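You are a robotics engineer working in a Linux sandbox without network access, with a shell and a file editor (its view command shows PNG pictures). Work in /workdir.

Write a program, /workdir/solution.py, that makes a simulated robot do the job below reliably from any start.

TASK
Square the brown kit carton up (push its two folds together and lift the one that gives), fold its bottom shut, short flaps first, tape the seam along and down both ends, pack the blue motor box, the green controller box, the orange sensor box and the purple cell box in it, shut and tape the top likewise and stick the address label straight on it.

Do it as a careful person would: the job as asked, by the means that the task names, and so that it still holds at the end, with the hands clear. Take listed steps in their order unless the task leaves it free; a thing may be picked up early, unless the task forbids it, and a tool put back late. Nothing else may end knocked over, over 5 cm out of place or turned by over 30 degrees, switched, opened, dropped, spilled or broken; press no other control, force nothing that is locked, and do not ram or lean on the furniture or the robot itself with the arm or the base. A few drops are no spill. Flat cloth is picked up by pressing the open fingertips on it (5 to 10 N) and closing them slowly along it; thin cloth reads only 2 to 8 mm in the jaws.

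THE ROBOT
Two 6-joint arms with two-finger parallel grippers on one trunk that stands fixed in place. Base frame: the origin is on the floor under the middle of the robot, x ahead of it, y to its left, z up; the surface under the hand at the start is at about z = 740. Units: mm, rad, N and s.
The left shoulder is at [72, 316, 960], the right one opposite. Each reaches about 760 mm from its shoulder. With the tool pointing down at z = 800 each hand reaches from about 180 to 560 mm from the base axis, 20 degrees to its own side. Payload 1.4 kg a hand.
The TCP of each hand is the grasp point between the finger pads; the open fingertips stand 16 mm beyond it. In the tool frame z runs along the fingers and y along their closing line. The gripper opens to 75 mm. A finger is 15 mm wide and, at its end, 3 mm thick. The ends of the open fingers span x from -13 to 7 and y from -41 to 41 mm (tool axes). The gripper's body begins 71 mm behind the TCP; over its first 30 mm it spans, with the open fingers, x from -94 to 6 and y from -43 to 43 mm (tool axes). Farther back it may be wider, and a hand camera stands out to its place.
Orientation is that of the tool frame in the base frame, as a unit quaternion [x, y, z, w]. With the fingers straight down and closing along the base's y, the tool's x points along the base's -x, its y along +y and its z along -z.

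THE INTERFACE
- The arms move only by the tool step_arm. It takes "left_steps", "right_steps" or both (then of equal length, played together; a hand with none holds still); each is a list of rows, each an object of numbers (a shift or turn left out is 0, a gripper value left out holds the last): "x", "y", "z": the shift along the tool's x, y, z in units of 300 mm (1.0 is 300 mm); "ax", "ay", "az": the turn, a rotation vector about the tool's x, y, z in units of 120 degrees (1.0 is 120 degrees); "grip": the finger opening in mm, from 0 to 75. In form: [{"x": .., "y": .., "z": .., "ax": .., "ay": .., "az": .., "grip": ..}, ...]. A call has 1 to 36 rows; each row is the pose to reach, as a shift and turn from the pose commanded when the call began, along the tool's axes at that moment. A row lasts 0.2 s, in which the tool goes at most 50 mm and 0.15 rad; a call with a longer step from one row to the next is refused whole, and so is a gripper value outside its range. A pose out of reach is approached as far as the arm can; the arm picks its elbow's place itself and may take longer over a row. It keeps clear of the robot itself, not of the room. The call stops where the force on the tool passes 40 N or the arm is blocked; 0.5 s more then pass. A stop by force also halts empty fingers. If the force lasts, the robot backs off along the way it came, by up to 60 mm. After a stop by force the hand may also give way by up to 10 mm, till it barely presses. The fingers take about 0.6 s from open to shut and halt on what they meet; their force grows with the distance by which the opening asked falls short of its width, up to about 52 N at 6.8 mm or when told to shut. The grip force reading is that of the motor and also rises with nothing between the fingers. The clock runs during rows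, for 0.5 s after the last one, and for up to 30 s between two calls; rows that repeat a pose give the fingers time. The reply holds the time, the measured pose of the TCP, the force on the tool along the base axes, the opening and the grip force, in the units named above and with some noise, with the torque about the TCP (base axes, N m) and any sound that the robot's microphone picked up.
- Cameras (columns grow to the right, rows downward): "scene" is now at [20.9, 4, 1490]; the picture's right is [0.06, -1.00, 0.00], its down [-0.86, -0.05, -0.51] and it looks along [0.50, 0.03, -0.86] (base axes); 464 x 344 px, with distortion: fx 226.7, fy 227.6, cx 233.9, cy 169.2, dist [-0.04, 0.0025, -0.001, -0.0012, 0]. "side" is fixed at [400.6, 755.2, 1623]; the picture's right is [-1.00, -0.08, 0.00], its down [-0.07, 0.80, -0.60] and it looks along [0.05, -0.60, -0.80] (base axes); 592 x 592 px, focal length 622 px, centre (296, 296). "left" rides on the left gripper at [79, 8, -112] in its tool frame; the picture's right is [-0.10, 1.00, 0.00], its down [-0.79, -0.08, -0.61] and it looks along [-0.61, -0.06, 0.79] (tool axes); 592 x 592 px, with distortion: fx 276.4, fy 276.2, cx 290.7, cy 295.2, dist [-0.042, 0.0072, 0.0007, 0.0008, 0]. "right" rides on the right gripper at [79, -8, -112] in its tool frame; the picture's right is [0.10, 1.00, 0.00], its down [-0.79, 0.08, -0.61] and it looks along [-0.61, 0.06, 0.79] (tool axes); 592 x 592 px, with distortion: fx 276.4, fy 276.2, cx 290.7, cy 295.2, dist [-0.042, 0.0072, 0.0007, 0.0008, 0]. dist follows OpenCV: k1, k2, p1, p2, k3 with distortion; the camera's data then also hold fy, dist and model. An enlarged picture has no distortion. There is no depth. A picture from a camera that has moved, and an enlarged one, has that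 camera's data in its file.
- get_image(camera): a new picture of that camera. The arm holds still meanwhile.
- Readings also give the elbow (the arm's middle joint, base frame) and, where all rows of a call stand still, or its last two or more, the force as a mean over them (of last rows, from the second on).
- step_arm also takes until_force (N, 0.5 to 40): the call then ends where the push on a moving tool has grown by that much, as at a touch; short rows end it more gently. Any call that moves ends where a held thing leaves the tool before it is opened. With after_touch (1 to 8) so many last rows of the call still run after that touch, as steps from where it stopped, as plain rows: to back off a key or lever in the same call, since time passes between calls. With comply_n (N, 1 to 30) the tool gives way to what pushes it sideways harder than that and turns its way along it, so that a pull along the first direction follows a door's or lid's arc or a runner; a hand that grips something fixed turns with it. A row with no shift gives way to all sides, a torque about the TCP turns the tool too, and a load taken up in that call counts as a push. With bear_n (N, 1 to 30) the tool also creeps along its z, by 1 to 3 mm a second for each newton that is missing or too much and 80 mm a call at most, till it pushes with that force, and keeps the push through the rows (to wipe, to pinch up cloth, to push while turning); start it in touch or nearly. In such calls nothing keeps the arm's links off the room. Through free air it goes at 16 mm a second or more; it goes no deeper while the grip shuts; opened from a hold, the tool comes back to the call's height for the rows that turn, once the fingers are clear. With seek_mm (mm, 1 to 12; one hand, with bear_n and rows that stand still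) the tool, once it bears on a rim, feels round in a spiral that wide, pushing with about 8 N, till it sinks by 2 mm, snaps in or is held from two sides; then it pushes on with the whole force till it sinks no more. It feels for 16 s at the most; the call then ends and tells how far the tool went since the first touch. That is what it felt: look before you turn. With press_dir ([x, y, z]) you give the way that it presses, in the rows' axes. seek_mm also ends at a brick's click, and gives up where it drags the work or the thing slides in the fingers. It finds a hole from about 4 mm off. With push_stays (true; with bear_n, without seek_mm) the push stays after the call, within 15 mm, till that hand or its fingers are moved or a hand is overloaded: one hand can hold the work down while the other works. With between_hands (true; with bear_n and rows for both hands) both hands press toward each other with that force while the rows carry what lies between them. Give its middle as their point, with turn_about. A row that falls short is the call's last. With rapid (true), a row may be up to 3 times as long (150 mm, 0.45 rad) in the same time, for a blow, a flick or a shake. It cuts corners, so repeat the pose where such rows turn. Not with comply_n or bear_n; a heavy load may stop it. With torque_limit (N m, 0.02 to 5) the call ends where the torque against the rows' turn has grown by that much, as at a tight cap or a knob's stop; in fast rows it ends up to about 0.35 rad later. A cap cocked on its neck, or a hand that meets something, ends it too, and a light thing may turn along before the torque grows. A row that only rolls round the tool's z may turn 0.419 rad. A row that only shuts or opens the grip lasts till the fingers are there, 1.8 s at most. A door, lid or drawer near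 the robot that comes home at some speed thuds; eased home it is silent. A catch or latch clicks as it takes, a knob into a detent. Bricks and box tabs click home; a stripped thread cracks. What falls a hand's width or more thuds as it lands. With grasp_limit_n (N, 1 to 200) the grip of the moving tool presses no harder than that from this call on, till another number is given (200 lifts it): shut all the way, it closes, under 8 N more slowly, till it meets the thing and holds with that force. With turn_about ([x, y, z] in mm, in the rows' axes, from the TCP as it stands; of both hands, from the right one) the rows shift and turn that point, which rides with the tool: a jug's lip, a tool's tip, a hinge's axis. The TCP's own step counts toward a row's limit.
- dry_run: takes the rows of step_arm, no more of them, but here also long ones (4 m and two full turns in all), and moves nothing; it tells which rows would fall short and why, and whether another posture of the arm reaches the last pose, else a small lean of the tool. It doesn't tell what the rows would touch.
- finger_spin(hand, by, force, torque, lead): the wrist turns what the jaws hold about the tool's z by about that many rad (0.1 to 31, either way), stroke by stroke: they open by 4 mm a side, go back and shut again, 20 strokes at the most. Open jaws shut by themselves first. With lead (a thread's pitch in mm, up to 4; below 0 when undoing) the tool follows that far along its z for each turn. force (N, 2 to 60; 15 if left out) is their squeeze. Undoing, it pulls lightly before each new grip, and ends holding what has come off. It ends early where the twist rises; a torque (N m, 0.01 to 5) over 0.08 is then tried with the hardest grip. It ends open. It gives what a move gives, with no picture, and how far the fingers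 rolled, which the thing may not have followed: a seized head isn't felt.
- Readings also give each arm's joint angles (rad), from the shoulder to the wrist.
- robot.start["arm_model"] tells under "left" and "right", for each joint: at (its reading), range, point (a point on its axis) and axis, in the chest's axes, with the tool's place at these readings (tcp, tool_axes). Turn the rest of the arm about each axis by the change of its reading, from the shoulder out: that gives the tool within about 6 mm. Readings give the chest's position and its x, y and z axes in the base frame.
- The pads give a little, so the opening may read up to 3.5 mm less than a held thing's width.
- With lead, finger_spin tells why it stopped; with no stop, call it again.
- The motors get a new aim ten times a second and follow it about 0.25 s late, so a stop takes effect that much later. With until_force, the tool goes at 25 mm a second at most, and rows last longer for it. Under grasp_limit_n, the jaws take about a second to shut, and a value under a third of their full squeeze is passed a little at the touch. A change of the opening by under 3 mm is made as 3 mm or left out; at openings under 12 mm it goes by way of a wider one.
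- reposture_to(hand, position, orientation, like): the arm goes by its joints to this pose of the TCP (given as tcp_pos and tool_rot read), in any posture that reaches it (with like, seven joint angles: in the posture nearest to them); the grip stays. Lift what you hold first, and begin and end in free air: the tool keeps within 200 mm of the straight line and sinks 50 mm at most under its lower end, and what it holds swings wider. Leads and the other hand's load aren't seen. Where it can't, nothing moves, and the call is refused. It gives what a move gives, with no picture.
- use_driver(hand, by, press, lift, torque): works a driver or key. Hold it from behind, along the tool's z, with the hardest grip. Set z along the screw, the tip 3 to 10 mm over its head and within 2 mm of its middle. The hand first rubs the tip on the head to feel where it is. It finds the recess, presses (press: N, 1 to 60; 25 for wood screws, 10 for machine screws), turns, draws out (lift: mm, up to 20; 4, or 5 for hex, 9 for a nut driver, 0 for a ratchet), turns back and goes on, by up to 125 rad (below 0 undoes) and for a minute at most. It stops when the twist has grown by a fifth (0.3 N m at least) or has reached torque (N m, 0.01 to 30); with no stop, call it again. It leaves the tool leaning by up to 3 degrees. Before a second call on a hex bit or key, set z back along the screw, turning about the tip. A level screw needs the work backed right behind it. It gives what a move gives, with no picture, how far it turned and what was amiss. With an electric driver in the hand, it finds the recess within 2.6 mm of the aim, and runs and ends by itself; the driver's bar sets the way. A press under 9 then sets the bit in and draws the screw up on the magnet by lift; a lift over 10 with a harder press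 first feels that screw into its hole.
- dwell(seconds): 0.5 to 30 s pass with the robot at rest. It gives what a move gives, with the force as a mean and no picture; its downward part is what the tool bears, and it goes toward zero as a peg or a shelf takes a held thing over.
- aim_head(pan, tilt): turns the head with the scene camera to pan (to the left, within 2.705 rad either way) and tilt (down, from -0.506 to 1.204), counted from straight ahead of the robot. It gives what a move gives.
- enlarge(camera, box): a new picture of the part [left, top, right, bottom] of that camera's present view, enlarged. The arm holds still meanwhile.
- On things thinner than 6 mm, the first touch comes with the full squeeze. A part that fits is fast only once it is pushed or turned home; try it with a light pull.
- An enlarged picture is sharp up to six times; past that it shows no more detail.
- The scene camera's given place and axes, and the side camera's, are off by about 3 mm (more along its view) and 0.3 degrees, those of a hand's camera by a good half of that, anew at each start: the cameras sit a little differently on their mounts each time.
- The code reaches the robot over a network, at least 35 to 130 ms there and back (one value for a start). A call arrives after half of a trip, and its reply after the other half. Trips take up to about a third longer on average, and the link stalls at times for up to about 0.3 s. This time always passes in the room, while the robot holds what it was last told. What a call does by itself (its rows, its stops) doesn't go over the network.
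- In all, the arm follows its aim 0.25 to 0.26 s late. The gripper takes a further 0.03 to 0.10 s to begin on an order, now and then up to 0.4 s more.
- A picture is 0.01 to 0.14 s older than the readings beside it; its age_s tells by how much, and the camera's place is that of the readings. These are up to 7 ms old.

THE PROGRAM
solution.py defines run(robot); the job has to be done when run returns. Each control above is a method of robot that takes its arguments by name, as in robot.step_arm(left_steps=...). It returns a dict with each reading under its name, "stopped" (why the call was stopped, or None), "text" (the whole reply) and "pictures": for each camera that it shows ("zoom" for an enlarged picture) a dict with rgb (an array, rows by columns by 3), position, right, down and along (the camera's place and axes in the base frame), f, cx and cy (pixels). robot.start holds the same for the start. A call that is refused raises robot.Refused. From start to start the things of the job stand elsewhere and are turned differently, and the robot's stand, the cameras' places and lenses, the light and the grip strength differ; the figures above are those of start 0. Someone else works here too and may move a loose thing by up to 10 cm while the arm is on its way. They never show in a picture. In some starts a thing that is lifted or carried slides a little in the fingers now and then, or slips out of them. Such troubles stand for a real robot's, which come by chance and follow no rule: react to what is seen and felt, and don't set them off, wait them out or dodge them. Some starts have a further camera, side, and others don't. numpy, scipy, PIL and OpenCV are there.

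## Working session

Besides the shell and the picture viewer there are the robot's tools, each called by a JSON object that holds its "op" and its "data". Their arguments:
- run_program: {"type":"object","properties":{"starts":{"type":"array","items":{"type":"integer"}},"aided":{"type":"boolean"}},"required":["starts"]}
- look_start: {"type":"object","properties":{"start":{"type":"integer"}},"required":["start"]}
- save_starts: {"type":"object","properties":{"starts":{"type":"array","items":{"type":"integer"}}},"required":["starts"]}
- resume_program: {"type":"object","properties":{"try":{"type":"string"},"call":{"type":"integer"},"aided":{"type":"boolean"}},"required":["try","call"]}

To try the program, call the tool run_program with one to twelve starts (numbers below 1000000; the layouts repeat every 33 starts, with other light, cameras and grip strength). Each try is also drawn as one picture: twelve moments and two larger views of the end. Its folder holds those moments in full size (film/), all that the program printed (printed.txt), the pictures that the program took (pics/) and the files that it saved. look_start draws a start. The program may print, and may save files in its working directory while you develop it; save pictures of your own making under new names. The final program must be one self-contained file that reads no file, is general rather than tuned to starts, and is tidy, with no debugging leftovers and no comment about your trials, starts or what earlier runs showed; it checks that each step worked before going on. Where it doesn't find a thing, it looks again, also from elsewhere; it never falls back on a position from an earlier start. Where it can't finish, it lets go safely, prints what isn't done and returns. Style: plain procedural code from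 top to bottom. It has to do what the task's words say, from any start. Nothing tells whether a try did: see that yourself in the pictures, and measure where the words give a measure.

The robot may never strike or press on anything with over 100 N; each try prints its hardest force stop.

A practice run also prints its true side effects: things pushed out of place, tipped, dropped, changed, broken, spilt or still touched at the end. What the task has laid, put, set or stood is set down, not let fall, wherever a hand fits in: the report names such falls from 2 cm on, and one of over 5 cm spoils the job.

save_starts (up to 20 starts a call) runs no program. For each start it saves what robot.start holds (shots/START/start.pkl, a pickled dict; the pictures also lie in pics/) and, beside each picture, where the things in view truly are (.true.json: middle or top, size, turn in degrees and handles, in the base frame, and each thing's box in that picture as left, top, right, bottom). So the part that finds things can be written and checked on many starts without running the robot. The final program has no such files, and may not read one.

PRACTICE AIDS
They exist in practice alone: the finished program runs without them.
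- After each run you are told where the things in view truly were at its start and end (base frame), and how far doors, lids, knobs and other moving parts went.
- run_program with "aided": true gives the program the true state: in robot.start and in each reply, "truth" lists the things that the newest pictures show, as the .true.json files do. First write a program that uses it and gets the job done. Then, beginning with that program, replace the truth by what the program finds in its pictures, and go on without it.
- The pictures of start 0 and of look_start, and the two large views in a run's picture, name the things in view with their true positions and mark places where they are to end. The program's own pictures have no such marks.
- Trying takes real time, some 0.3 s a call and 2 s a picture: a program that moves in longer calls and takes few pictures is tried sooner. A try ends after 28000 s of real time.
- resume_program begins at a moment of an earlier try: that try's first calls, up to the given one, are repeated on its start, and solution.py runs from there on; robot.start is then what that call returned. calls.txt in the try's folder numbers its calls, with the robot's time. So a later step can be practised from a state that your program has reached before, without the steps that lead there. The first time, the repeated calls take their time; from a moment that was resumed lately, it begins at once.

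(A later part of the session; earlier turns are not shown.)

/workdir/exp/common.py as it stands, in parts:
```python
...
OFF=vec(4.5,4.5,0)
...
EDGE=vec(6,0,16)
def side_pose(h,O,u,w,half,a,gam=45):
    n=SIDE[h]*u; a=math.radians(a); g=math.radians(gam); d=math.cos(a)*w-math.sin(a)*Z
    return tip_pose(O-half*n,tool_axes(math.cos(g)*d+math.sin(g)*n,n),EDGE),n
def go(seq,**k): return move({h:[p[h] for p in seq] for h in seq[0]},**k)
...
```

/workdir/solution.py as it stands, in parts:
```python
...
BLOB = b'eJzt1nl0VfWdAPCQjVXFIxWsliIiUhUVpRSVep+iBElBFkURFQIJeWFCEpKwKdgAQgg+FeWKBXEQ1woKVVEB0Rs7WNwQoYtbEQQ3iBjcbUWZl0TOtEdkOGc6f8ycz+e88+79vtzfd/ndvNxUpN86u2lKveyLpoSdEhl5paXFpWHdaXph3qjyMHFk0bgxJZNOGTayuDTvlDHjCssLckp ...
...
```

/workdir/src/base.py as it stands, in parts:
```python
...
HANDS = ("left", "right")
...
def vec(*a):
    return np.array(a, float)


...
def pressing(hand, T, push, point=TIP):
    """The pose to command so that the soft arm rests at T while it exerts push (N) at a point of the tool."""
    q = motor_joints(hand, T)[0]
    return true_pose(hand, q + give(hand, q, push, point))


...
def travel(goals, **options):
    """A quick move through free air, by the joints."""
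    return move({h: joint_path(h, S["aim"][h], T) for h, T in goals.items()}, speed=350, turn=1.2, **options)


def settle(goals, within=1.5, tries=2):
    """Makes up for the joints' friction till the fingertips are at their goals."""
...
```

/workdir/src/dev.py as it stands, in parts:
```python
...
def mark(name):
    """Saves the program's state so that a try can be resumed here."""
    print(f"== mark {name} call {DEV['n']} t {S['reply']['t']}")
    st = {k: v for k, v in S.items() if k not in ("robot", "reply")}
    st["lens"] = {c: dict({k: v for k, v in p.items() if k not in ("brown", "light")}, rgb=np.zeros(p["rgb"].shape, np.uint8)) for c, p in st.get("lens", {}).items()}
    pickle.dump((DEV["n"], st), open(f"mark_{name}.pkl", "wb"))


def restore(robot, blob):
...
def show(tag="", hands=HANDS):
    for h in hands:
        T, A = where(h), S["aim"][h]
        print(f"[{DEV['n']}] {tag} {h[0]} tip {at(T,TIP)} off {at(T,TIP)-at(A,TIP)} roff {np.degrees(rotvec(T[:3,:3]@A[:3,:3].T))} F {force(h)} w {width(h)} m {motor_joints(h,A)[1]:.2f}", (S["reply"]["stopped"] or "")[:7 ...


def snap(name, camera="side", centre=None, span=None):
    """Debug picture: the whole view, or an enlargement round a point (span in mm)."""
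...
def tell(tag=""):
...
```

```bash
cd /workdir; cat src/dev.py; cat exp/common.py; cat mk.py; cat lib.py; cat sheet.py
```

```text
# ---------------------------------------------------------------- development only
import pickle, os, json, copy, time
np.set_printoptions(precision=1, suppress=True, linewidth=170)
_call = call
_print = print


def print(*a, **k):
    with open("out.txt", "a") as f:
        _print(*a, **k, file=f)


DEV = {"n": 0, "t0": time.time()}


def call(name, **args):
    r = _call(name, **args)
    DEV["n"] += 1
    DEV["truth"] = r.get("truth", DEV.get("truth"))
    with open("log.txt", "a") as f:
        a = {k: (len(v) if k.endswith("steps") else v) for k, v in args.items()}
        keep = [l for l in r["text"].split("\n") if not l.startswith(("chest", "head", "left_elbow", "right_elbow"))]
        f.write(f"#{DEV['n']} {name} {a} real {time.time()-DEV['t0']:.1f} stopped={r.get('stopped')} | " + " | ".join(keep) + "\n")
    return r


_move = move


def move(*a, **k):
    out = _move(*a, **k)
    with open("rec.jsonl", "a") as f:
        r = S["reply"]
        f.write(json.dumps({"n": DEV["n"], "t": r["t"], "stop": out, "truth": r.get("truth"), **{h: {"aim": S["aim"][h].tolist(), "T": where(h).tolist(), "F": r[h + "_wrist_force"], "M": r[h + "_torque"], "w": width(h)} for h in HANDS}}) + "\n")
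    return out


def mark(name):
    """Saves the program's state so that a try can be resumed here."""
    print(f"== mark {name} call {DEV['n']} t {S['reply']['t']}")
    st = {k: v for k, v in S.items() if k not in ("robot", "reply")}
    st["lens"] = {c: dict({k: v for k, v in p.items() if k not in ("brown", "light")}, rgb=np.zeros(p["rgb"].shape, np.uint8)) for c, p in st.get("lens", {}).items()}
    pickle.dump((DEV["n"], st), open(f"mark_{name}.pkl", "wb"))


def restore(robot, blob):
    import base64, zlib
    n, st = pickle.loads(zlib.decompress(base64.b64decode(blob)))
    S.update(st)
    S.setdefault("load", {})
    S["robot"] = robot
    S["reply"] = robot.start
    DEV["n"] = n


def show(tag="", hands=HANDS):
    for h in hands:
        T, A = where(h), S["aim"][h]
        print(f"[{DEV['n']}] {tag} {h[0]} tip {at(T,TIP)} off {at(T,TIP)-at(A,TIP)} roff {np.degrees(rotvec(T[:3,:3]@A[:3,:3].T))} F {force(h)} w {width(h)} m {motor_joints(h,A)[1]:.2f}", (S["reply"]["stopped"] or "")[:70])


def snap(name, camera="side", centre=None, span=None):
    """Debug picture: the whole view, or an enlargement round a point (span in mm)."""
    from PIL import Image
    if centre is None:
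        r = call("get_image", camera=camera)
        p = r["pictures"][camera]
    else:
        c = S.setdefault("devcams", {}).get(camera)
        if c is None or camera in HANDS:
            c = call("get_image", camera=camera)["pictures"][camera]
            c = S["devcams"][camera] = dict({k: v for k, v in c.items() if k != "rgb"}, shape=c["rgb"].shape)
        d = np.asarray(centre, float) - c["position"]
        z = d @ c["along"]
        u, v, half = c["cx"] + c["f"] * (d @ c["right"]) / z, c["cy"] + c["f"] * (d @ c["down"]) / z, c["f"] * span / z / 2
        H, W = c["shape"][:2]
        hv = half * H / W
        r = call("enlarge", camera=camera, box=[int(max(0, u - half)), int(max(0, v - hv)), int(min(W, u + half)), int(min(H, v + hv))])
        p = r["pictures"]["zoom"]
    Image.fromarray(np.asarray(p["rgb"], np.uint8)).save(f"s{DEV['n']:04d}_{name}.png")
    return p


def truth(name=None):
    T = {t["name"].replace("brown kit ", ""): t for t in DEV.get("truth") or []}
    return T if name is None else T.get(name)


def tell(tag=""):
    T = truth()
    out = []
    for n, t in T.items():
        if "now" in t:
            if abs(t["now"]) > 0.95: out.append(f"{''.join(w[0] for w in n.split()[1:])}={t['now']:.1f}")
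    c = T.get("carton")
    print(f"[{DEV['n']}] {tag} carton", c and (c["centre"], c["yaw"], c["tilt"]), " ".join(sorted(out)))


def note(name, thing):
    pickle.dump((thing, {k: v for k, v in S.items() if k != "robot"}, DEV.get("truth")), open(f"n{DEV['n']:04d}_{name}.pkl", "wb"))


def start_no():
    return int(os.getcwd().split("start")[-1].split("_")[0])
def lean(u, w, inward, forward):
    z = math.tan(math.radians(inward))*u + math.tan(math.radians(forward))*w - Z
    return tool_axes(z, -w)
def frame():
    t=truth('carton'); a=math.radians(t['yaw']); u=vec(math.cos(a),math.sin(a),0)
    return vec(*t['centre'][:2],TABLE),u,np.cross(Z,u)
def ang():
    t=truth('carton right wall') or truth('carton left wall')
    return t['now'] if t else 180-truth('carton back wall')['now']
def tipsnap(name,h,half=50,cy=262):
    from PIL import Image
    r=call('enlarge',camera=h,box=[290-half,cy-half,290+half,cy+half])
    Image.fromarray(np.asarray(r['pictures']['zoom']['rgb'],np.uint8)).save(f"s{DEV['n']:04d}_{name}{h[0]}.png")
def axes():
    T=S['carton']; return T[:3,3],T[:3,0],T[:3,1]
def peek(name,span=520,cam='side'):
    o,u,w=axes(); snap(name,cam,o+40*u+60*Z,span); tell(name)
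def state(tag=''):
    call('enlarge',camera='side',box=[100,100,500,500]) if False else None
    tell(tag)
def look_from(hand,eye,target,tiltdeg=25):
    best=None
    for roll in range(0,360,10):
        R=tool_axes(target-eye,rot(Z,roll)@X+0.3*Z*math.sin(math.radians(roll)))@rot(Y,tiltdeg); T=pose(eye-R@vec(79,0,-112),R)
        m=min(motor_joints(hand,T)[1],0.4); low=at(T,[[0,41,16],[0,-41,16],[-94,0,-90]])[:,2].min()
        sc=m+min(low-830,0)*0.01
        if best is None or sc>best[0]: best=(sc,T)
    return best
def savepic(name,p):
    from PIL import Image
    Image.fromarray(np.asarray(p['rgb'],np.uint8)).save(f"s{DEV['n']:04d}_{name}.png"); pickle.dump(p,open(f"p{DEV['n']:04d}_{name}.pkl",'wb'))
OFF=vec(4.5,4.5,0)
def gun_truth():
    g=truth('red tape gun'); return pose(vec(*g['centre'])+OFF,rot(Z,g['yaw']))@pose([141.5,-50.5,0])
def grasp(b,x=-200,flip=False):
    b=math.radians(b); return pose([x,33.5,-4],tool_axes(vec(math.sin(b),0,-math.cos(b)),X if flip else -X))
def gun_at(p,s,psi):
    a=math.radians(psi); x=-(math.cos(a)*Z+math.sin(a)*s); z=np.cross(Z,s); return pose(p,np.column_stack([x,np.cross(z,x),z]))
def gunlines():
    def box(c,h):
        pts=CORNERS*h+c; return [pts[[i,j]] for i in range(8) for j in range(i) if np.abs(CORNERS[i]-CORNERS[j]).sum()==2]
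    def cyl(c,r,h):
        a=np.linspace(0,2*np.pi,40); return [np.column_stack([c[0]+r*np.cos(a),c[1]+r*np.sin(a),np.full(40,z)]) for z in (-h,h)]
    return box(vec(-234.5,33.5,0),vec(64.5,10,16.5))+cyl((0,0),12,25)+cyl((-107,58.5),54.5,25)+[np.array([[-12,26,-25],[-12,26,25.]])]
def overlay(name,p,lines):
    im=cv2.resize(np.ascontiguousarray(p['rgb'],np.uint8),None,fx=1.5,fy=1.5,interpolation=cv2.INTER_CUBIC)
    for l in lines: cv2.polylines(im,[np.int32((project(p,p['C'],l)*1.5+0.25)*8)],False,(0,255,0),1,cv2.LINE_AA,3)
    cv2.imwrite(f"s{DEV['n']:04d}_{name}.png",im[...,::-1]); pickle.dump(p,open(f"p{DEV['n']:04d}_{name}.pkl",'wb'))
def gunpic(name,G,cam='scene',pts=None):
    p=picture(cam,at(G,CORNERS*(175,85,30)+(-143,50,0)) if pts is None else pts); overlay(name,p,[at(G,l) for l in gunlines()]); return p
def grip(h,g,hold=0,**o): return move({},grips={h:g},hold=hold,**o)
def gun_now(): return where('right')@inv(S['g2'])
def gun_aim(G,F=0*Z): return pressing('right',G@S['g2'],F,inv(S['g2'])[:3,3])
def gshow(tag,o,s):
    G=gun_now(); A=S['aim']['right']@inv(S['g2']); B=np.column_stack([s,np.cross(Z,s),Z])
    psi=lambda G: math.degrees(math.atan2(-G[:3,0]@s,-G[2,0]))
    t=truth('red tape gun')
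    print(f"[{DEV['n']}] {tag} roller {(G[:3,3]-o)@B} psi {psi(G):.1f} roll {math.degrees(math.asin(G[2,2])):.1f} aim-at {(A[:3,3]-G[:3,3])@B} F {force('right')@B} w {width('right')}",S['reply']['stopped'] or '',[l for l in S['reply']['text'].split('\n') if 'sound' in l or 'hear' in l])
def views(name,c,span=260,cams=('side','scene')):
    for cam in cams: snap(name+cam[:2],cam,c,span)
EDGE=vec(6,0,16)
def side_pose(h,O,u,w,half,a,gam=45):
    n=SIDE[h]*u; a=math.radians(a); g=math.radians(gam); d=math.cos(a)*w-math.sin(a)*Z
    return tip_pose(O-half*n,tool_axes(math.cos(g)*d+math.sin(g)*n,n),EDGE),n
def go(seq,**k): return move({h:[p[h] for p in seq] for h in seq[0]},**k)
def slide(O,u,half,O2,u2):
    def P(O,u,out=0,f=0):
        return {h:pressing(h,tip_pose(O-SIDE[h]*(half+out)*u,lean(u,np.cross(Z,u),35*SIDE[h],0)),f*SIDE[h]*u) for h in HANDS}
    travel(P(O+130*Z,u,50),grips={h:0 for h in HANDS})
    go([P(O,u,25),P(O,u,0,3)],speed=120); snap('s1'); tell(); show('s1')
    go([P(O2+3*Z,u2,0,3)],speed=120); snap('s2'); tell(); show('s2')
    go([P(O2,u2,25),P(O2+130*Z,u2,50)],speed=150)
def quarter(O,u,half,O2,u2,top,dz=34,dw=0,f=7,opening=50,gam=35):
    def raw(h,t,a0,lift=True,out=0):
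        c=O+(O2-O)*t; uu=unit(u+(u2-u)*t); ww=np.cross(Z,uu)
        if lift: c[2]=top
        return side_pose(h,c+rot(-uu,90*t)@(dz*Z+dw*ww),uu,ww,half+out,a0+90*t,gam)
    def margin(h,a0): return min(motor_joints(h,pressing(h,T,f*n,EDGE))[1] for T,n in [raw(h,t,a0,l) for t in (0,1) for l in (0,1)]+[raw(h,0.5,a0)])
    A0={h:max(range(10,45,2),key=lambda a:margin(h,a)) for h in HANDS}; print(A0,{h:margin(h,A0[h]) for h in HANDS})
    def P(t,lift=False,out=0,f=0,up=0,da=0):
        r={}
        for h in HANDS:
            T,n=raw(h,t,A0[h]+da,lift,out); r[h]=shifted(pressing(h,T,f*n+0.5*lift*Z,EDGE),up*Z)
        return r
    travel(P(0,out=60,up=50,da=5),grips={h:opening for h in HANDS})
    go([P(0,out=45),P(0,out=15)],speed=120); settle(P(0,out=15)); show('beside')
    go([P(0),P(0,f=f)],speed=70); show('squeezed'); snap('sq'); tell()
    go([P(0,True,f=f)],speed=120); show('lifted'); snap('li'); tell()
    go([P(t,True,f=f) for t in np.linspace(0,1,7)[1:]],speed=120); show('turned'); snap('tu'); tell()
    go([P(1,f=f)],speed=60); show('down')
    go([P(1),P(1,out=20,da=-5),P(1,out=50,up=60,da=-25)],speed=100); snap('fr'); tell(); print(truth('carton'))
def hull_points(opening):
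    o=opening/2; pts=[]
    for z,x0,t in ((16,-10,3),(0,-22,6),(-17,-40,12),(-32,-60,20),(-43,-96,27),(-66,-96,27)):
        for x in np.linspace(x0,6,1+math.ceil((6-x0)/18)): pts+=[(x,sg*(o+d),z) for sg in (-1,1) for d in (0,t)]
    pts+=[(x,y,z) for x in (-94,-69,-44,-19,6) for y in (-43,0,43) for z in (-66,-82)]
    pts+=[(-44+29*math.cos(a),29*math.sin(a),z) for a in np.arange(8)*math.pi/4 for z in (-105,-135,-165,-195)]
    pts+=[(x,0,-118) for x in (0,20,40,60)]+[(x,y,z) for x,z in ((62,-118),(79,-100),(96,-118),(79,-135)) for y in (-21,21)]
    return np.array(pts,float)
#!/usr/bin/env python3
"""mk.py exp.py [try mark]: builds solution.py from src parts + an experiment; with a mark, embeds the saved state as BLOB."""
import sys, glob, base64, zlib, pickle, os
parts = [p for p in open('/workdir/src/ORDER').read().split()]
txt = ''.join(open('/workdir/src/' + p).read() for p in parts)
txt += open('/workdir/src/dev.py').read() + '\n' + open('/workdir/exp/common.py').read()
if len(sys.argv) > 2:
    d = glob.glob(f'/workdir/runs/{sys.argv[2]}*')[0]
    f = glob.glob(d + f'/**/mark_{sys.argv[3]}.pkl', recursive=True)[0]
    raw = open(f, 'rb').read()
    print('resume', os.path.basename(d), 'call', pickle.loads(raw)[0])
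    txt += f'\nBLOB = {base64.b64encode(zlib.compress(raw))!r}\n'
else:
    txt += '\nBLOB = None\n'
txt += '\n' + open(sys.argv[1]).read()
compile(txt, 'solution.py', 'exec')
open('/workdir/solution.py', 'w').write(txt)
import glob,pickle,os,sys,json
from PIL import Image
for p in open('/workdir/src/ORDER').read().split(): exec(compile(open('/workdir/src/'+p).read(),p,'exec'))
np.set_printoptions(precision=1, suppress=True, linewidth=170)
def grid(ims,cols,size,out='/workdir/v/a.png'):
    ims=[cv2.resize(np.ascontiguousarray(i),(size,int(size*i.shape[0]/i.shape[1])),interpolation=cv2.INTER_AREA) for i in ims]
    h=max(i.shape[0] for i in ims); W=np.zeros((h*((len(ims)+cols-1)//cols),size*cols,3),np.uint8)
    for k,i in enumerate(ims): W[h*(k//cols):h*(k//cols)+i.shape[0],size*(k%cols):size*(k%cols+1)]=i
    Image.fromarray(W).save(out)
def tr(start,name):
    for t in start['truth']:
        if t['name'].replace('brown kit ','')==name: return t
#!/usr/bin/env python3
"""sheet.py run [pattern] [cols] [size] [from] [to]: contact sheet of the snaps of a run -> v/a.png"""
import sys, glob, os
from PIL import Image, ImageDraw
d = glob.glob(f'/workdir/runs/{sys.argv[1]}*')[0]
pat = sys.argv[2] if len(sys.argv) > 2 else '*'
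cols = int(sys.argv[3]) if len(sys.argv) > 3 else 4
size = int(sys.argv[4]) if len(sys.argv) > 4 else 400
fs = sorted(set(f for p in pat.split(',') for f in glob.glob(d + f'/**/s[0-9][0-9][0-9][0-9]_{p}.png', recursive=True)))
if len(sys.argv) > 5: fs = fs[int(sys.argv[5]):int(sys.argv[6])]
ims = [Image.open(f).convert('RGB') for f in fs]
h = max(int(size * i.height / i.width) for i in ims)
cols = min(cols, len(ims))
W = Image.new('RGB', (cols * size, h * ((len(ims) + cols - 1) // cols)))
for k, (f, im) in enumerate(zip(fs, ims)):
    im = im.resize((size, int(size * im.height / im.width)), Image.LANCZOS)
    D = ImageDraw.Draw(im); t = os.path.basename(f)[1:-4]; D.rectangle([0, 0, 6 * len(t) + 4, 12], fill='black'); D.text((2, 0), t, fill='yellow')
    W.paste(im, (size * (k % cols), h * (k // cols)))
W.save('/workdir/v/a.png'); print(len(ims), W.size)
```

```bash
cd /workdir; for f in e6 e7 e9 g2 h1; do echo "#### $f"; cat exp/$f.py; done; cat runs/030_start45/out.txt | cut -c1-220
```

```text
#### e6
def drag(goal):
    T=S['carton']; pts={'left':vec(-70,-30,8),'right':vec(110,-30,12)}
    def P(h,T): return tip_pose(at(T,pts[h]),lean(T[:3,0],T[:3,1],10*SIDE[h],0))
    travel({h:shifted(P(h,T),30*Z) for h in HANDS},grips={h:0 for h in HANDS})
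    way={h:unit(P(h,goal)[:3,3]-P(h,T)[:3,3]) for h in HANDS}
    move({h:[shifted(P(h,T),-3*Z),pressing(h,P(h,T),-6*Z)]+[pressing(h,P(h,blend(T,goal,t)),-6*Z+3*way[h]) for t in (0.05,0.5,1)] for h in HANDS},speed=90); show('dragged')
    print([at(where(h),TIP)-at(P(h,goal),TIP) for h in HANDS])
    move({h:[where(h),shifted(where(h),40*Z)] for h in HANDS}); travel(PARK)
def run(robot):
    restore(robot,BLOB)
    drag(on_table([440,125,-90]))
    S['carton']=find_flat_carton()[0]; print(table_numbers(S['carton'])); tell()
    mark('slid')
    o,u,w=axes()
    for tl,tr,hr in [(35,35,6.5),(35,35,4.5),(35,35,8.5)]:
        L=tip_pose(o-120*u, lean(u,w,tl,0)); R=tip_pose(o+268*u+hr*Z, lean(u,w,-tr,0))
        travel({'left':shifted(L,25*Z),'right':shifted(R,25*Z)})
        move({'left':shifted(L,-5*Z),'right':R},speed=60); settle({'right':R},0.8)
        print('variant',tl,tr,hr); show('set')
        bias=S['aim']['right'][:3,3]-R[:3,3]
        L=shifted(L,9*u);R=shifted(R,-7*u+bias*Z)
        for f,up in ((3,0),(15,0),(28,0),(33,8)):
            st=move({'left':pressing('left',L,f*u-4*Z),'right':pressing('right',shifted(R,up*Z),-f*u)},speed=70); show(f'push{f} {up}')
            if (at(where('right'),TIP)-at(where('left'),TIP))@u<350: tipsnap('lost','right'); tell(); return
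            if f>20: tipsnap(f'p{f}','right'); tell()
            if f==28: tipsnap(f'p{f}','left')
            if st or ang()>8: break
        if ang()>8: break
        move({'left':[L,shifted(L,-10*u+10*Z)],'right':[R,shifted(R,10*u+10*Z)]},speed=100)
    mark('end')
#### e7
def peek(name,span=520):
    o,u,w=axes(); snap(name,'side',o+40*u+60*Z,span); tell(name)
def run(robot):
    restore(robot,BLOB)
    o,u,w=axes()
    tl,tr,hr=35,35,8
    L=tip_pose(o-118*u, lean(u,w,tl,0)); R=tip_pose(o+268*u+hr*Z, lean(u,w,-tr,0))
    travel({'left':shifted(L,25*Z),'right':shifted(R,25*Z)})
    move({'left':shifted(L,-5*Z),'right':R},speed=60); settle({'right':R},0.8); show('set')
    bias=(S['aim']['right'][:3,3]-R[:3,3])*Z
    L=tip_pose(at(where('left'),TIP),L[:3,:3])
    move({'left':pressing('left',L,-20*Z),'right':pressing('right',shifted(R,-14*u+bias),-3*u)},speed=70)
    R=tip_pose(at(where('right'),TIP),R[:3,:3]); show('touch')
    for f,up in ((30,0),(32,10),(32,18),(30,26)):
        st=move({'left':pressing('left',L,0.5*f*u-22*Z),'right':pressing('right',shifted(R,up*Z),-f*u)},speed=90); show(f'push{f} {up}')
        if up: peek(f'up{up}')
        if up and ang()>6: break
    if ang()<5: return
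    mark('gave')
    B=at(R,TIP)-150*u-5*Z
    def arc(th,f):
        a=math.radians(th); C=B+150*(math.cos(a)*u+math.sin(a)*Z)
        return pressing('right',tip_pose(C,R[:3,:3]),f*unit(at(L,TIP)-C))
    for th,f in ((12,14),(25,10),(45,7),(70,6),(92,5)):
        move({'left':pressing('left',L,0.5*f*u-14*Z),'right':arc(th,f)},speed=90); show(f'arc{th}'); peek(f'arc{th}')
    mark('ninety')
    move({'right':shifted(where('right'),60*u+20*Z)},speed=80); peek('free')
    mark('end')
#### e9
def run(robot):
    restore(robot,BLOB)
    S['carton']=shifted(S['carton'],18*Y)
    o,u,w=axes()
    L=tip_pose(at(where('left'),TIP),lean(u,w,35,0)); RR=lean(u,w,-35,0)
    C0=at(where('right'),TIP); B=C0-150*Z+2.6*u
    print('A',at(L,TIP),'C',C0)
    def P(th):
        a=math.radians(th); return B+150*(math.cos(a)*u+math.sin(a)*Z)
    def arc(th,F): return pressing('right',tip_pose(P(th),RR),F)
    move({'left':pressing('left',L,3*u-10*Z),'right':[arc(98,-4.5*u-4*Z),arc(98,-3*u-14*Z)]},speed=70); show('down'); peek('down')
    Lw=where('left')
    move({'left':[Lw,shifted(Lw,-40*u+15*Z),shifted(Lw,-150*u+150*Z)]},speed=150); show('alone'); peek('alone')
    mark('alone')
    for th in (115,130,145):
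        move({'right':arc(th,-2*u-12*Z)},speed=70); show(f'arc{th}',['right']); peek(f'arc{th}')
    move({'right':[arc(145,0*Z)]+[shifted(arc(t,0*Z),6*Z) for t in (130,115,100,90)]+[shifted(arc(90,0*Z),40*Z)]},speed=80); peek('free')
    call('dwell',seconds=5); peek('later')
    mark('end')
#### g2
def run(robot):
    restore(robot,BLOB)
    travel(PARK,grips={'right':50})
    G=pose([622,-341.5,769]); gunpic('home',G)
    g1=grasp(0,-190); T=G@g1
    travel({'right':shifted(T,60*Z)}); move({'right':T},speed=100); settle({'right':T}); show('at',['right'])
    grip('right',0); show('shut',['right'])
    g1=inv(G)@where('right')
    centre=at(G,[-141.5,50.5,0])
    G2=pose(centre+vec(-40,60,0),rot(Z,62))@pose([107,-58.5,0])
    move({'right':shifted(G@g1,35*Z)},speed=100); show('lifted',['right']); gunpic('lifted',where('right')@inv(g1)); print(truth('red tape gun'))
    move({'right':[shifted(G2@g1,35*Z)]},speed=150); show('turned',['right'])
    move({'right':[shifted(G2@g1,2*Z)]},speed=60); show('down',['right'])
    G2=on_table(table_numbers(where('right')@inv(g1)))@pose([0,0,29])
    grip('right',50); move({'right':shifted(S['aim']['right'],60*Z)})
    g2=grasp(15,-200,True); T=G2@g2
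    print(np.degrees(motor_joints('right',T)[0]))
    travel({'right':shifted(T,60*Z)}); gunpic('rest',G2); print(truth('red tape gun'))
    gunpic('resth',G2,'right')
    mark('rest')
    move({'right':T},speed=100); settle({'right':T}); show('at',['right'])
    grip('right',0); show('shut',['right'])
    g2=inv(G2)@where('right'); S['g2']=g2; S['G2']=G2
    move({'right':shifted(T,100*Z)},speed=100); show('lifted',['right'])
    s=rot(Z,110)@X
    travel({'right':gun_at(vec(450,-80,940),s,10)@g2},hold=3); show('up',['right'])
    gunpic('up',where('right')@inv(g2)); print(truth('red tape gun')); snap('side')
    mark('held')
#### h1
def run(robot):
    restore(robot,BLOB)
    tg=vec(370,-90,960)
    sc,L=look_from('left',vec(370,230,990),tg,38); print(sc)
    for k,(xd,g) in enumerate(((-X,75),(-Y,0),(-Y,75),(-Y,40))):
        T=pose(tg-80*Z,tool_axes(-Z,xd))
        travel({'left':L,'right':T},grips={'right':g,'left':75},hold=4)
        p=picture('left',tg+CORNERS*(135,10,135)+(30 if k==0 else 0,0,20)); p['T']=where('right'); p['w']=width('right'); savepic(f'h{k}',p)
[84]  carton ([445.0, 144.0, 742.0], -88.0, 0) bw=92.9 ltf=1.2 lw=87.1 rw=87.1
[84] s1 l tip [445.5 258.4 786.2] off [ 2.2 13.7 -2.2] roff [ 1.5 -0.7  0.5] F [4.3 6.1 0.3] w 0.0 m 0.71 
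[84] s1 r tip [453.8  33.4 789.8] off [  1.9 -12.8  -1.8] roff [-1.6  0.6 -1. ] F [-7.  -6.6  1.5] w 0.0 m 0.34 
[86]  carton ([453.0, 58.0, 742.0], -90.0, 0) bw=101.1 ltf=1.2 lw=78.9 rw=78.9
[86] s2 l tip [459.4 165.4 789.8] off [ 0.8 15.  -2.1] roff [ 2.3 -0.1  0.6] F [-0.6  2.9  0.6] w 0.0 m 0.70 
[86] s2 r tip [458.4 -58.9 785.4] off [-0.9 -9.3 -7.8] roff [-2.2  0.2 -1. ] F [ 4.8 -0.1 -1.7] w 0.0 m 0.50 
[88]  carton ([453.0, 58.0, 742.0], -90.0, 0) bw=101.1 ltf=1.2 lw=78.9 rw=78.9
== mark lying call 88 t 106.1
{'left': 20, 'right': 20} {'left': np.float64(0.1185118182499949), 'right': np.float64(0.16994592863480995)}
[92] beside l tip [462.1 194.  850.8] off [1.2 0.9 1.8] roff [ 0.2 -0.3 -0.3] F [ 0.8 -0.2  0.9] w 49.9 m 0.13 
[92] beside r tip [462.6 -76.6 851.5] off [ 2.8 -1.4 -1.2] roff [-0.2 -0.1 -0.3] F [ 0.7 -0.8 -1. ] w 49.9 m 0.20 
[93] squeezed l tip [460.4 177.4 851.9] off [15.4 21.7 -2.5] roff [ 1.7 -0.5  5.7] F [ 0.1  6.7 -1.5] w 49.9 m 0.12 
[93] squeezed r tip [460.8 -60.  854.2] off [ 16.1 -25.   -7.1] roff [-1.8  0.6 -6.3] F [ 1.6 -5.6  0.3] w 49.9 m 0.19 
[94]  carton ([455.0, 57.0, 742.0], -89.0, 0) bw=90.6 ltf=1.2 lw=89.4 rtf=1.0 rw=89.4
[95] lifted l tip [446.9 156.7 935.1] off [ 0.8  1.3 -4.1] roff [0.6 0.3 0.8] F [-0.4 -0.5 -1.2] w 49.9 m 0.40 
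[95] lifted r tip [446.  -36.5 945.7] off [ 1.1 -1.9 -1.4] roff [-0.4  0.1 -0.6] F [-0.1  1.5  1.9] w 49.9 m 0.37 
[96]  carton ([454.0, 58.0, 742.0], -89.0, 0) bw=92.7 ltf=1.2 lw=87.3 rtf=1.0 rw=87.3
[97] turned l tip [446.9 147.2 910.8] off [0.4 0.9 2. ] roff [-0.2 -0.8  0.1] F [-3.4 -0.9 -0.6] w 49.9 m 0.13 
[97] turned r tip [443.9 -44.5 911.8] off [-0.9  0.1  1.3] roff [-0.4 -0.4  0.2] F [0.9 0.6 0.2] w 49.9 m 0.17 
[98]  carton ([454.0, 58.0, 742.0], -89.0, 0) bw=92.7 ltf=1.2 lw=87.3 rw=87.3
[99] down l tip [446.8 145.3 881.1] off [ 0.5 -1.8  7. ] roff [-1.4 -0.3  0.1] F [1.1 0.  0.6] w 49.9 m 0.23 
[99] down r tip [447.9 -40.9 890.3] off [ 2.8  4.4 14.6] roff [ 2.4 -1.1 -0.1] F [-0.3 -0.8  1.5] w 49.9 m 0.25 
[101]  carton ([454.0, 61.0, 742.0], -90.0, 0) bw=123.6 ltf=1.2 lw=56.4 rw=56.4
{'name': 'brown kit carton', 'centre': [454.0, 61.0, 742.0], 'size': [220.0, 101.0, 4.0], 'yaw': -90.0, 'tilt': 0, 'foot_top_z': [740.0, 743.0]}
== mark stand call 101 t 123.2
```

View /workdir/start0/pics/000_side.png

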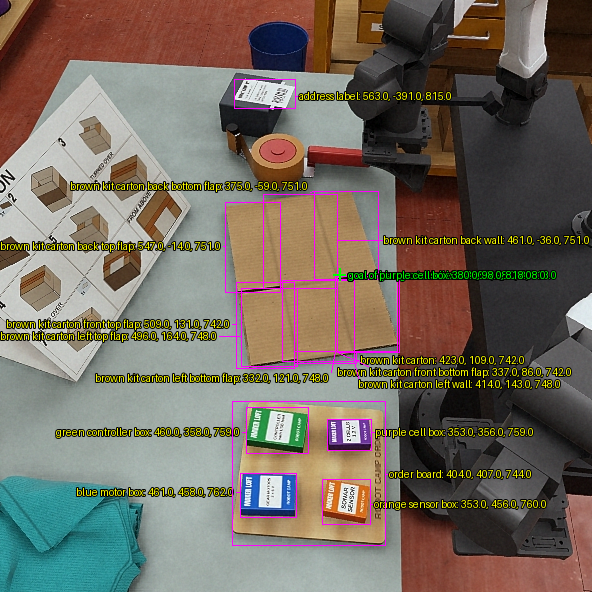

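View /workdir/start0/pics/000_scene.png

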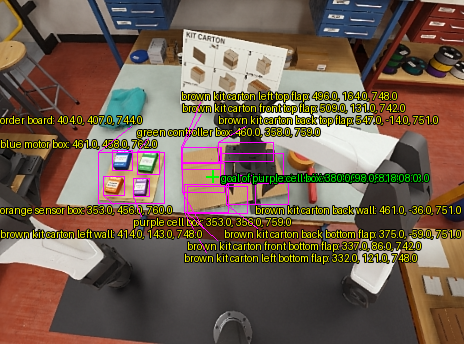

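```bash
cd /workdir; ls runs/030_start45 runs/030_start45/film | head -60; grep -E "^#9[2-7]" runs/030_start45/log.txt | cut -c1-900; tail -20 runs/030_start45/printed.txt; for d in runs/014* runs/015*; do tail -1 $d/log.txt | cut -c1-120; stat -c '%y' $d/log.txt; done; nproc
```

```text
runs/030_start45:
calls.txt
film
film.png
log.txt
mark_lying.pkl
mark_stand.pkl
out.txt
pics
printed.txt
rec.jsonl
s0084_s1.png
s0086_s2.png
s0088_slid.png
s0094_sq.png
s0096_li.png
s0098_tu.png
s0101_fr.png
solution.py

runs/030_start45/film:
00_95s.png
01_95s.png
02_102s.png
03_102s.png
04_109s.png
05_109s.png
06_116s.png
07_116s.png
08_123s.png
09_123s.png
10_123s.png
11_123s.png
#92 step_arm {'right_steps': 1} real 56.4 stopped=None | t: 112.3 | left_tcp_pos: [442.7, 195.9, 859.3] | left_tool_rot: [-0.406, 0.677, -0.562, 0.249] | left_wrist_force: [0.8, -0.2, 0.9] | left_torque: [-0.02, 0.0, -0.02] | left_width: 49.9 | left_finger_force: 0.0 | left_joint angles: [-0.091, 0.656, 0.0, 2.627, -1.393, 0.892, 1.489] | right_tcp_pos: [457.3, -86.5, 839.7] | right_tool_rot: [0.438, 0.687, 0.541, 0.209] | right_wrist_force: [0.7, -0.8, -1.0] | right_torque: [-0.01, -0.02, 0.02] | right_width: 49.9 | right_finger_force: 0.1 | right_joint angles: [0.278, 0.71, 0.0, 2.496, -1.281, 1.234, 1.649] | right joints allow a turn about the tool's z of: [0.349, -3.665]
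#93 step_arm {'left_steps': 4, 'right_steps': 4} real 62.0 stopped=None | t: 113.8 | left_tcp_pos: [439.8, 177.3, 861.3] | left_tool_rot: [-0.399, 0.678, -0.568, 0.241] | left_wrist_force: [0.1, 6.7, -1.5] | left_torque: [0.08, -0.04, -0.01] | left_width: 49.9 | left_finger_force: 0.1 | left_joint angles: [-0.033, 0.66, 0.0, 2.632, -1.417, 0.922, 1.515] | right_tcp_pos: [454.9, -68.3, 842.7] | right_tool_rot: [0.428, 0.689, 0.548, 0.205] | right_wrist_force: [1.6, -5.6, 0.3] | right_torque: [-0.02, 0.01, -0.03] | right_width: 49.9 | right_finger_force: 0.1 | right_joint angles: [0.326, 0.716, 0.0, 2.477, -1.283, 1.257, 1.662] | left joints allow a turn about the tool's z of: [2.967, -0.524] | right joints allow a turn about the tool's z of: [0.349, -3.665]
#94 get_image {'camera': 'side'} real 63.7 stopped=None | taken
#95 step_arm {'left_steps': 4, 'right_steps': 4} real 72.5 stopped=None | t: 115.7 | left_tcp_pos: [429.3, 159.6, 946.8] | left_tool_rot: [-0.373, 0.689, -0.584, 0.215] | left_wrist_force: [-0.4, -0.5, -1.2] | left_torque: [0.06, -0.05, 0.06] | left_width: 49.9 | left_finger_force: 0.1 | left_joint angles: [-0.002, 0.218, 0.0, 2.634, -0.981, 0.871, 1.518] | right_tcp_pos: [443.4, -48.1, 934.5] | right_tool_rot: [0.394, 0.697, 0.572, 0.18] | right_wrist_force: [-0.1, 1.5, 1.9] | right_torque: [-0.07, 0.05, -0.09] | right_width: 49.9 | right_finger_force: 0.0 | right_joint angles: [0.358, 0.344, 0.0, 2.477, -0.942, 1.194, 1.663] | left joints allow a turn about the tool's z of: [3.665, -0.524] | right joints allow a turn about the tool's z of: [0.349, -3.665]
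#96 get_image {'camera': 'side'} real 74.6 stopped=None | taken
#97 step_arm {'left_steps': 12, 'right_steps': 12} real 83.2 stopped=None | t: 119.3 | left_tcp_pos: [441.9, 149.0, 918.7] | left_tool_rot: [0.665, -0.655, 0.135, 0.331] | left_wrist_force: [-3.4, -0.9, -0.6] | left_torque: [-0.02, -0.03, -0.04] | left_width: 49.9 | left_finger_force: 0.1 | left_joint angles: [0.033, 0.747, 0.0, 1.335, 1.365, 0.895, 1.51] | right_tcp_pos: [449.8, -57.2, 923.4] | right_tool_rot: [0.675, 0.634, 0.104, -0.364] | right_wrist_force: [0.9, 0.6, 0.2] | right_torque: [-0.09, -0.03, 0.05] | right_width: 49.9 | right_finger_force: 0.1 | right_joint angles: [0.236, 0.843, 0.0, 1.161, 1.367, 0.822, 1.78] | left joints allow a turn about the tool's z of: [1.571, -0.524] | right joints allow a turn about the tool's z of: [0.175, -0.873]
#52 step_arm {'right_steps': 8} real 243.1 stopped=None | t: 76.5 | left_tcp_pos: [250.8, 431.0, 979.4] | left_tool_rot:
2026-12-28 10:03:50.935195226 +0000
#51 step_arm {'right_steps': 15} real 255.1 stopped=None | t: 82.3 | left_tcp_pos: [249.7, 430.1, 977.6] | left_tool_rot
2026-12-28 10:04:04.825134543 +0000
#52 step_arm {'right_steps': 25} real 252.8 stopped=None | t: 80.1 | left_tcp_pos: [251.5, 431.3, 979.6] | left_tool_rot
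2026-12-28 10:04:02.313362978 +0000
#35 step_arm {'right_steps': 3} real 163.4 stopped=None | t: 46.2 | left_tcp_pos: [228.6, 445.3, 957.8] | left_tool_rot:
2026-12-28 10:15:15.326191200 +0000
#36 step_arm {'right_steps': 3} real 166.1 stopped=None | t: 50.5 | left_tcp_pos: [227.6, 450.4, 961.4] | left_tool_rot:
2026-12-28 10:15:17.144958596 +0000
2
```

```bash
cd /workdir; cat exp/g4.py | head -30; cat exp/f1.py; cat > exp/q1.py <<'E'
def run(robot):
    restore(robot,BLOB)
    O=vec(453,58,740+78)+OFF; u=-Y; w=X; half=113.5
    def P(up,f,out=0,lift=0):
        r={}
        for h in HANDS:
            T,n=side_pose(h,O+(20+up)*Z,u,w,half+out,25,45); r[h]=pressing(h,T,f*n+lift*Z,EDGE)
        return r
    travel(P(70,0,60),grips={h:60 for h in HANDS})
    go([P(0,0,45),P(0,0,12)],speed=120); settle(P(0,0,12)); show('beside')
    go([P(0,0),P(0,8)],speed=70); show('squeezed'); snap('sq',centre=O,span=500); tell()
    mark('sq')
    for up in (8,16,30,50):
        go([P(up,8,0,0.7)],speed=40); show(f'up{up}'); snap(f'up{up}',centre=O,span=500); tell()
E
./mk.py exp/q1.py 030 lying
```

```text
def run(robot):
    restore(robot,BLOB)
    u=rot(Z,-88)@X; w=np.cross(Z,u); s=-u
    o=vec(453,28,897)
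    def G(d,h,psi): return gun_at(o+d*s+h*Z,s,psi)
    L=tip_pose(at(where('left'),TIP),S['aim']['left'][:3,:3]); move({'left':pressing('left',where('left'),-6*Z)})
    for tag,psi,f,psi2 in (('flat',-50,5,-30),('nom',35,5,35)):
        d=40 if psi>-10 else 70
        move({'right':gun_aim(G(d,35,psi))},speed=150)
        move({'right':[gun_aim(G(d,8,psi)),gun_aim(G(d,12,psi),-f*Z)]},speed=90,hold=3); gshow(tag+' press',o,s); views(tag+'p',o+60*s,200,('side','scene'))
        move({'right':[gun_aim(G(d+10,12,psi2),-f*Z),gun_aim(G(d+35,12,psi2),-f*Z+1*s)]},speed=60); gshow(tag+' roll',o,s)
        move({'right':[gun_aim(G(d+35,12,psi2)),gun_aim(G(d+45,35,psi2))]},speed=90); gshow(tag+' lift',o,s); views(tag+'l',o+60*s,200,('side',))
        mark(tag)
def run(robot):
    restore(robot,BLOB)
    u=rot(Z,-88)@X; w=np.cross(Z,u)
    O=vec(449,148,818.5)+3.5*u
    move({'right':shifted(S['aim']['right'],120*Z)})
    slide(O-35*Z,u,113.5,vec(460,50,783.5),-Y); snap('slid'); tell()
    t=truth('carton'); u=rot(Z,t['yaw'])@X; O=vec(*t['centre'][:2],818.5)+OFF+3.5*u
    mark('lying')
    quarter(O,u,113.5,vec(415,50,867.5),-Y,900)
    mark('stand')
resume 030_start45 call 88
```

{"op": "resume_program", "data": {"try": "030_start45", "call": 88, "aided": true}}

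```text
start 45: the program ran to its end; ended at 119 s after 14 calls; force stops 0; side effects: kit carton right is still touched; kit carton left is still touched; picture: runs/031_start45/film.png
truly, at the start (base frame, mm): brown kit carton middle [479.0, 34.0, 742.0], turned -90.0 degrees; blue motor box middle [431.0, 501.0, 762.0], turned -42.0 degrees; brown kit carton inside top [435.0, 34.0, 818.0], turned -90.0 degrees; green controller box middle [499.0, 429.0, 759.0], turned -49.0 degrees; orange sensor box middle [354.0, 425.0, 760.0], turned -51.0 degrees; purple cell box middle [424.0, 353.0, 759.0], turned -40.0 degrees; address label middle [529.0, -450.0, 815.0], turned -90.0 degrees; red tape gun middle [476.0, -295.0, 769.0], turned 0.0 degrees; label feeder middle [555.0, -450.0, 777.0], turned -90.0 degrees; brown kit carton right bottom flap middle [394.0, -151.0, 744.0], turned to -0.0 degrees (shut 90.0, open 0.0); order board middle [425.0, 425.0, 744.0], turned -45.0 degrees; brown kit carton back bottom flap middle [390.0, -116.0, 751.0], turned to 0.0 degrees (shut 90.0, open 0.0); brown kit carton right wall middle [479.0, -151.0, 744.0], turned to 2.0 degrees (shut 90.0, open 0.0); brown kit carton back wall middle [479.0, -116.0, 751.0], turned to 178.0 degrees (shut 90.0, open 0.0); brown kit carton back top flap middle [568.0, -116.0, 751.0], turned to 0.0 degrees (shut 90.0, open 0.0)
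truly, at the end (base frame, mm): brown kit carton middle [454.0, 58.0, 780.0], turned -90.0 degrees; blue motor box middle [431.0, 501.0, 762.0], turned -42.0 degrees; brown kit carton inside top [409.0, 50.0, 856.0], turned -90.0 degrees; green controller box middle [499.0, 429.0, 759.0], turned -49.0 degrees; orange sensor box middle [354.0, 425.0, 760.0], turned -51.0 degrees; purple cell box middle [424.0, 353.0, 759.0], turned -40.0 degrees; address label middle [529.0, -450.0, 815.0], turned -90.0 degrees; brown kit carton left wall middle [454.0, 170.0, 870.0], turned to 97.4 degrees (shut 90.0, open 0.0); brown kit carton right wall middle [453.0, -52.0, 844.0], turned to 97.4 degrees (shut 90.0, open 0.0); brown kit carton left bottom flap middle [369.0, 171.0, 870.0], turned to 0.0 degrees (shut 90.0, open 0.0); brown kit carton left top flap middle [539.0, 169.0, 871.0], turned to 1.2 degrees (shut 90.0, open 0.0); brown kit carton right bottom flap middle [368.0, -51.0, 844.0], turned to -0.0 degrees (shut 90.0, open 0.0); brown kit carton right top flap middle [538.0, -52.0, 845.0], turned to 1.0 degrees (shut 90.0, open 0.0); brown kit carton back wall middle [453.0, 60.0, 934.0], turned to 82.6 degrees (shut 90.0, open 0.0); brown kit carton back bottom flap middle [364.0, 60.0, 934.0], turned to 0.0 degrees (shut 90.0, open 0.0); brown kit carton back top flap middle [542.0, 59.0, 934.0], turned to 0.0 degrees (shut 90.0, open 0.0)
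truly, parts that move: brown kit carton right bottom flap turns from 90 (shut) to 0 (open) degrees: -0 at the start, -0 to -0 on the way, -0 at the end; brown kit carton back bottom flap turns from 90 (shut) to 0 (open) degrees: 0 at the start, 0 to 0 on the way, 0 at the end; brown kit carton right wall turns from 90 (shut) to 0 (open) degrees: 2 at the start, 2 to 97.4 on the way, 97.4 at the end; brown kit carton back wall turns from 90 (shut) to 0 (open) degrees: 178 at the start, 82.6 to 178 on the way, 82.6 at the end; brown kit carton back top flap turns from 90 (shut) to 0 (open) degrees: 0 at the start, 0 to 0 on the way, 0 at the end; brown kit carton left bottom flap turns from 90 (shut) to 0 (open) degrees: 0 at the start, 0 to 0 on the way, 0 at the end; brown kit carton left wall turns from 90 (shut) to 0 (open) degrees: 87.2 at the start, 78.9 to 97.4 on the way, 97.4 at the end; brown kit carton left top flap turns from 90 (shut) to 0 (open) degrees: 1.2 at the start, 1.2 to 1.2 on the way, 1.2 at the end
```

```bash
cd /workdir; cat runs/031*/out.txt | cut -c1-200; ./sheet.py 031 '*' 3 500
```

```text
[92] beside l tip [463.1 194.4 835.9] off [0.4 1.4 2.8] roff [-0.  -0.3 -0.3] F [ 0.7 -0.1  0.9] w 59.8 m 0.37 
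[92] beside r tip [474.  -70.7 856.8] off [18.7 -3.7 35.1] roff [ 0.9 -8.2 -1.5] F [-0.8 -3.   6.4] w 59.3 m 0.23 
[93] squeezed l tip [460.2 178.1 836.2] off [15.5 18.9 -3.2] roff [ 1.8 -0.4  4.9] F [-0.7  5.5 -1.2] w 60.0 m 0.35 
[93] squeezed r tip [471.2 -56.8 854.1] off [ 27.  -25.1   8.5] roff [-1.2 -4.3 -6.9] F [ 1.9 -9.1  2.1] w 59.6 m 0.29 
[94]  carton ([455.0, 59.0, 742.0], -89.0, 0) bw=90.6 ltf=1.2 lw=89.4 rtf=1.0 rw=89.4
== mark sq call 94 t 113.3
[95] up8 l tip [461.  178.7 842.6] off [15.3 19.9 -8.1] roff [2.2 0.2 5.6] F [ 0.4  7.5 -2.2] w 60.0 m 0.37 
[95] up8 r tip [467.  -56.1 853.2] off [ 21.5 -25.3  -5.7] roff [-2.  -1.2 -6.6] F [-0.2 -8.9 -1.7] w 59.8 m 0.30 
[96]  carton ([456.0, 59.0, 745.0], -89.0, 2) bw=88.9 ltf=1.2 lw=91.1 rtf=1.0 rw=91.1
[97] up16 l tip [460.9 178.9 851.1] off [15.2 20.1 -7.7] roff [2.2 0.2 5.4] F [ 0.7  6.6 -1.4] w 60.0 m 0.40 
[97] up16 r tip [466.5 -56.  858.1] off [ 21.1 -25.2  -8.8] roff [-2.3  0.1 -6.5] F [ 0.7 -6.8 -2.5] w 59.8 m 0.33 
[98]  carton ([456.0, 59.0, 749.0], -89.0, 4) bw=86.4 ltf=1.2 lw=93.6 rtf=1.0 rw=93.6
[99] up30 l tip [461.7 178.6 865.8] off [15.9 19.8 -7. ] roff [1.9 0.3 5.6] F [ 1.2  6.3 -2. ] w 60.0 m 0.46 
[99] up30 r tip [464.2 -54.7 866.7] off [ 19.  -23.8 -14.1] roff [-2.6  0.9 -6.3] F [ 1.  -5.7 -5. ] w 59.8 m 0.35 
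[100]  carton ([454.0, 58.0, 760.0], -90.0, 6) bw=83.1 ltf=1.2 lw=96.9 rtf=1.0 rw=96.9
[101] up50 l tip [461.  178.4 886.8] off [15.2 19.6 -6.1] roff [1.9 0.4 5.6] F [0.1 6.9 0.4] w 60.0 m 0.52 
[101] up50 r tip [462.7 -54.3 886.4] off [ 17.7 -23.4 -14.4] roff [-2.5  1.1 -6.2] F [ 2.5 -6.8 -2.7] w 59.8 m 0.35 
[102]  carton ([454.0, 58.0, 780.0], -90.0, 7) bw=82.6 ltf=1.2 lw=97.4 rtf=1.0 rw=97.4
5 (1500, 1000)
```

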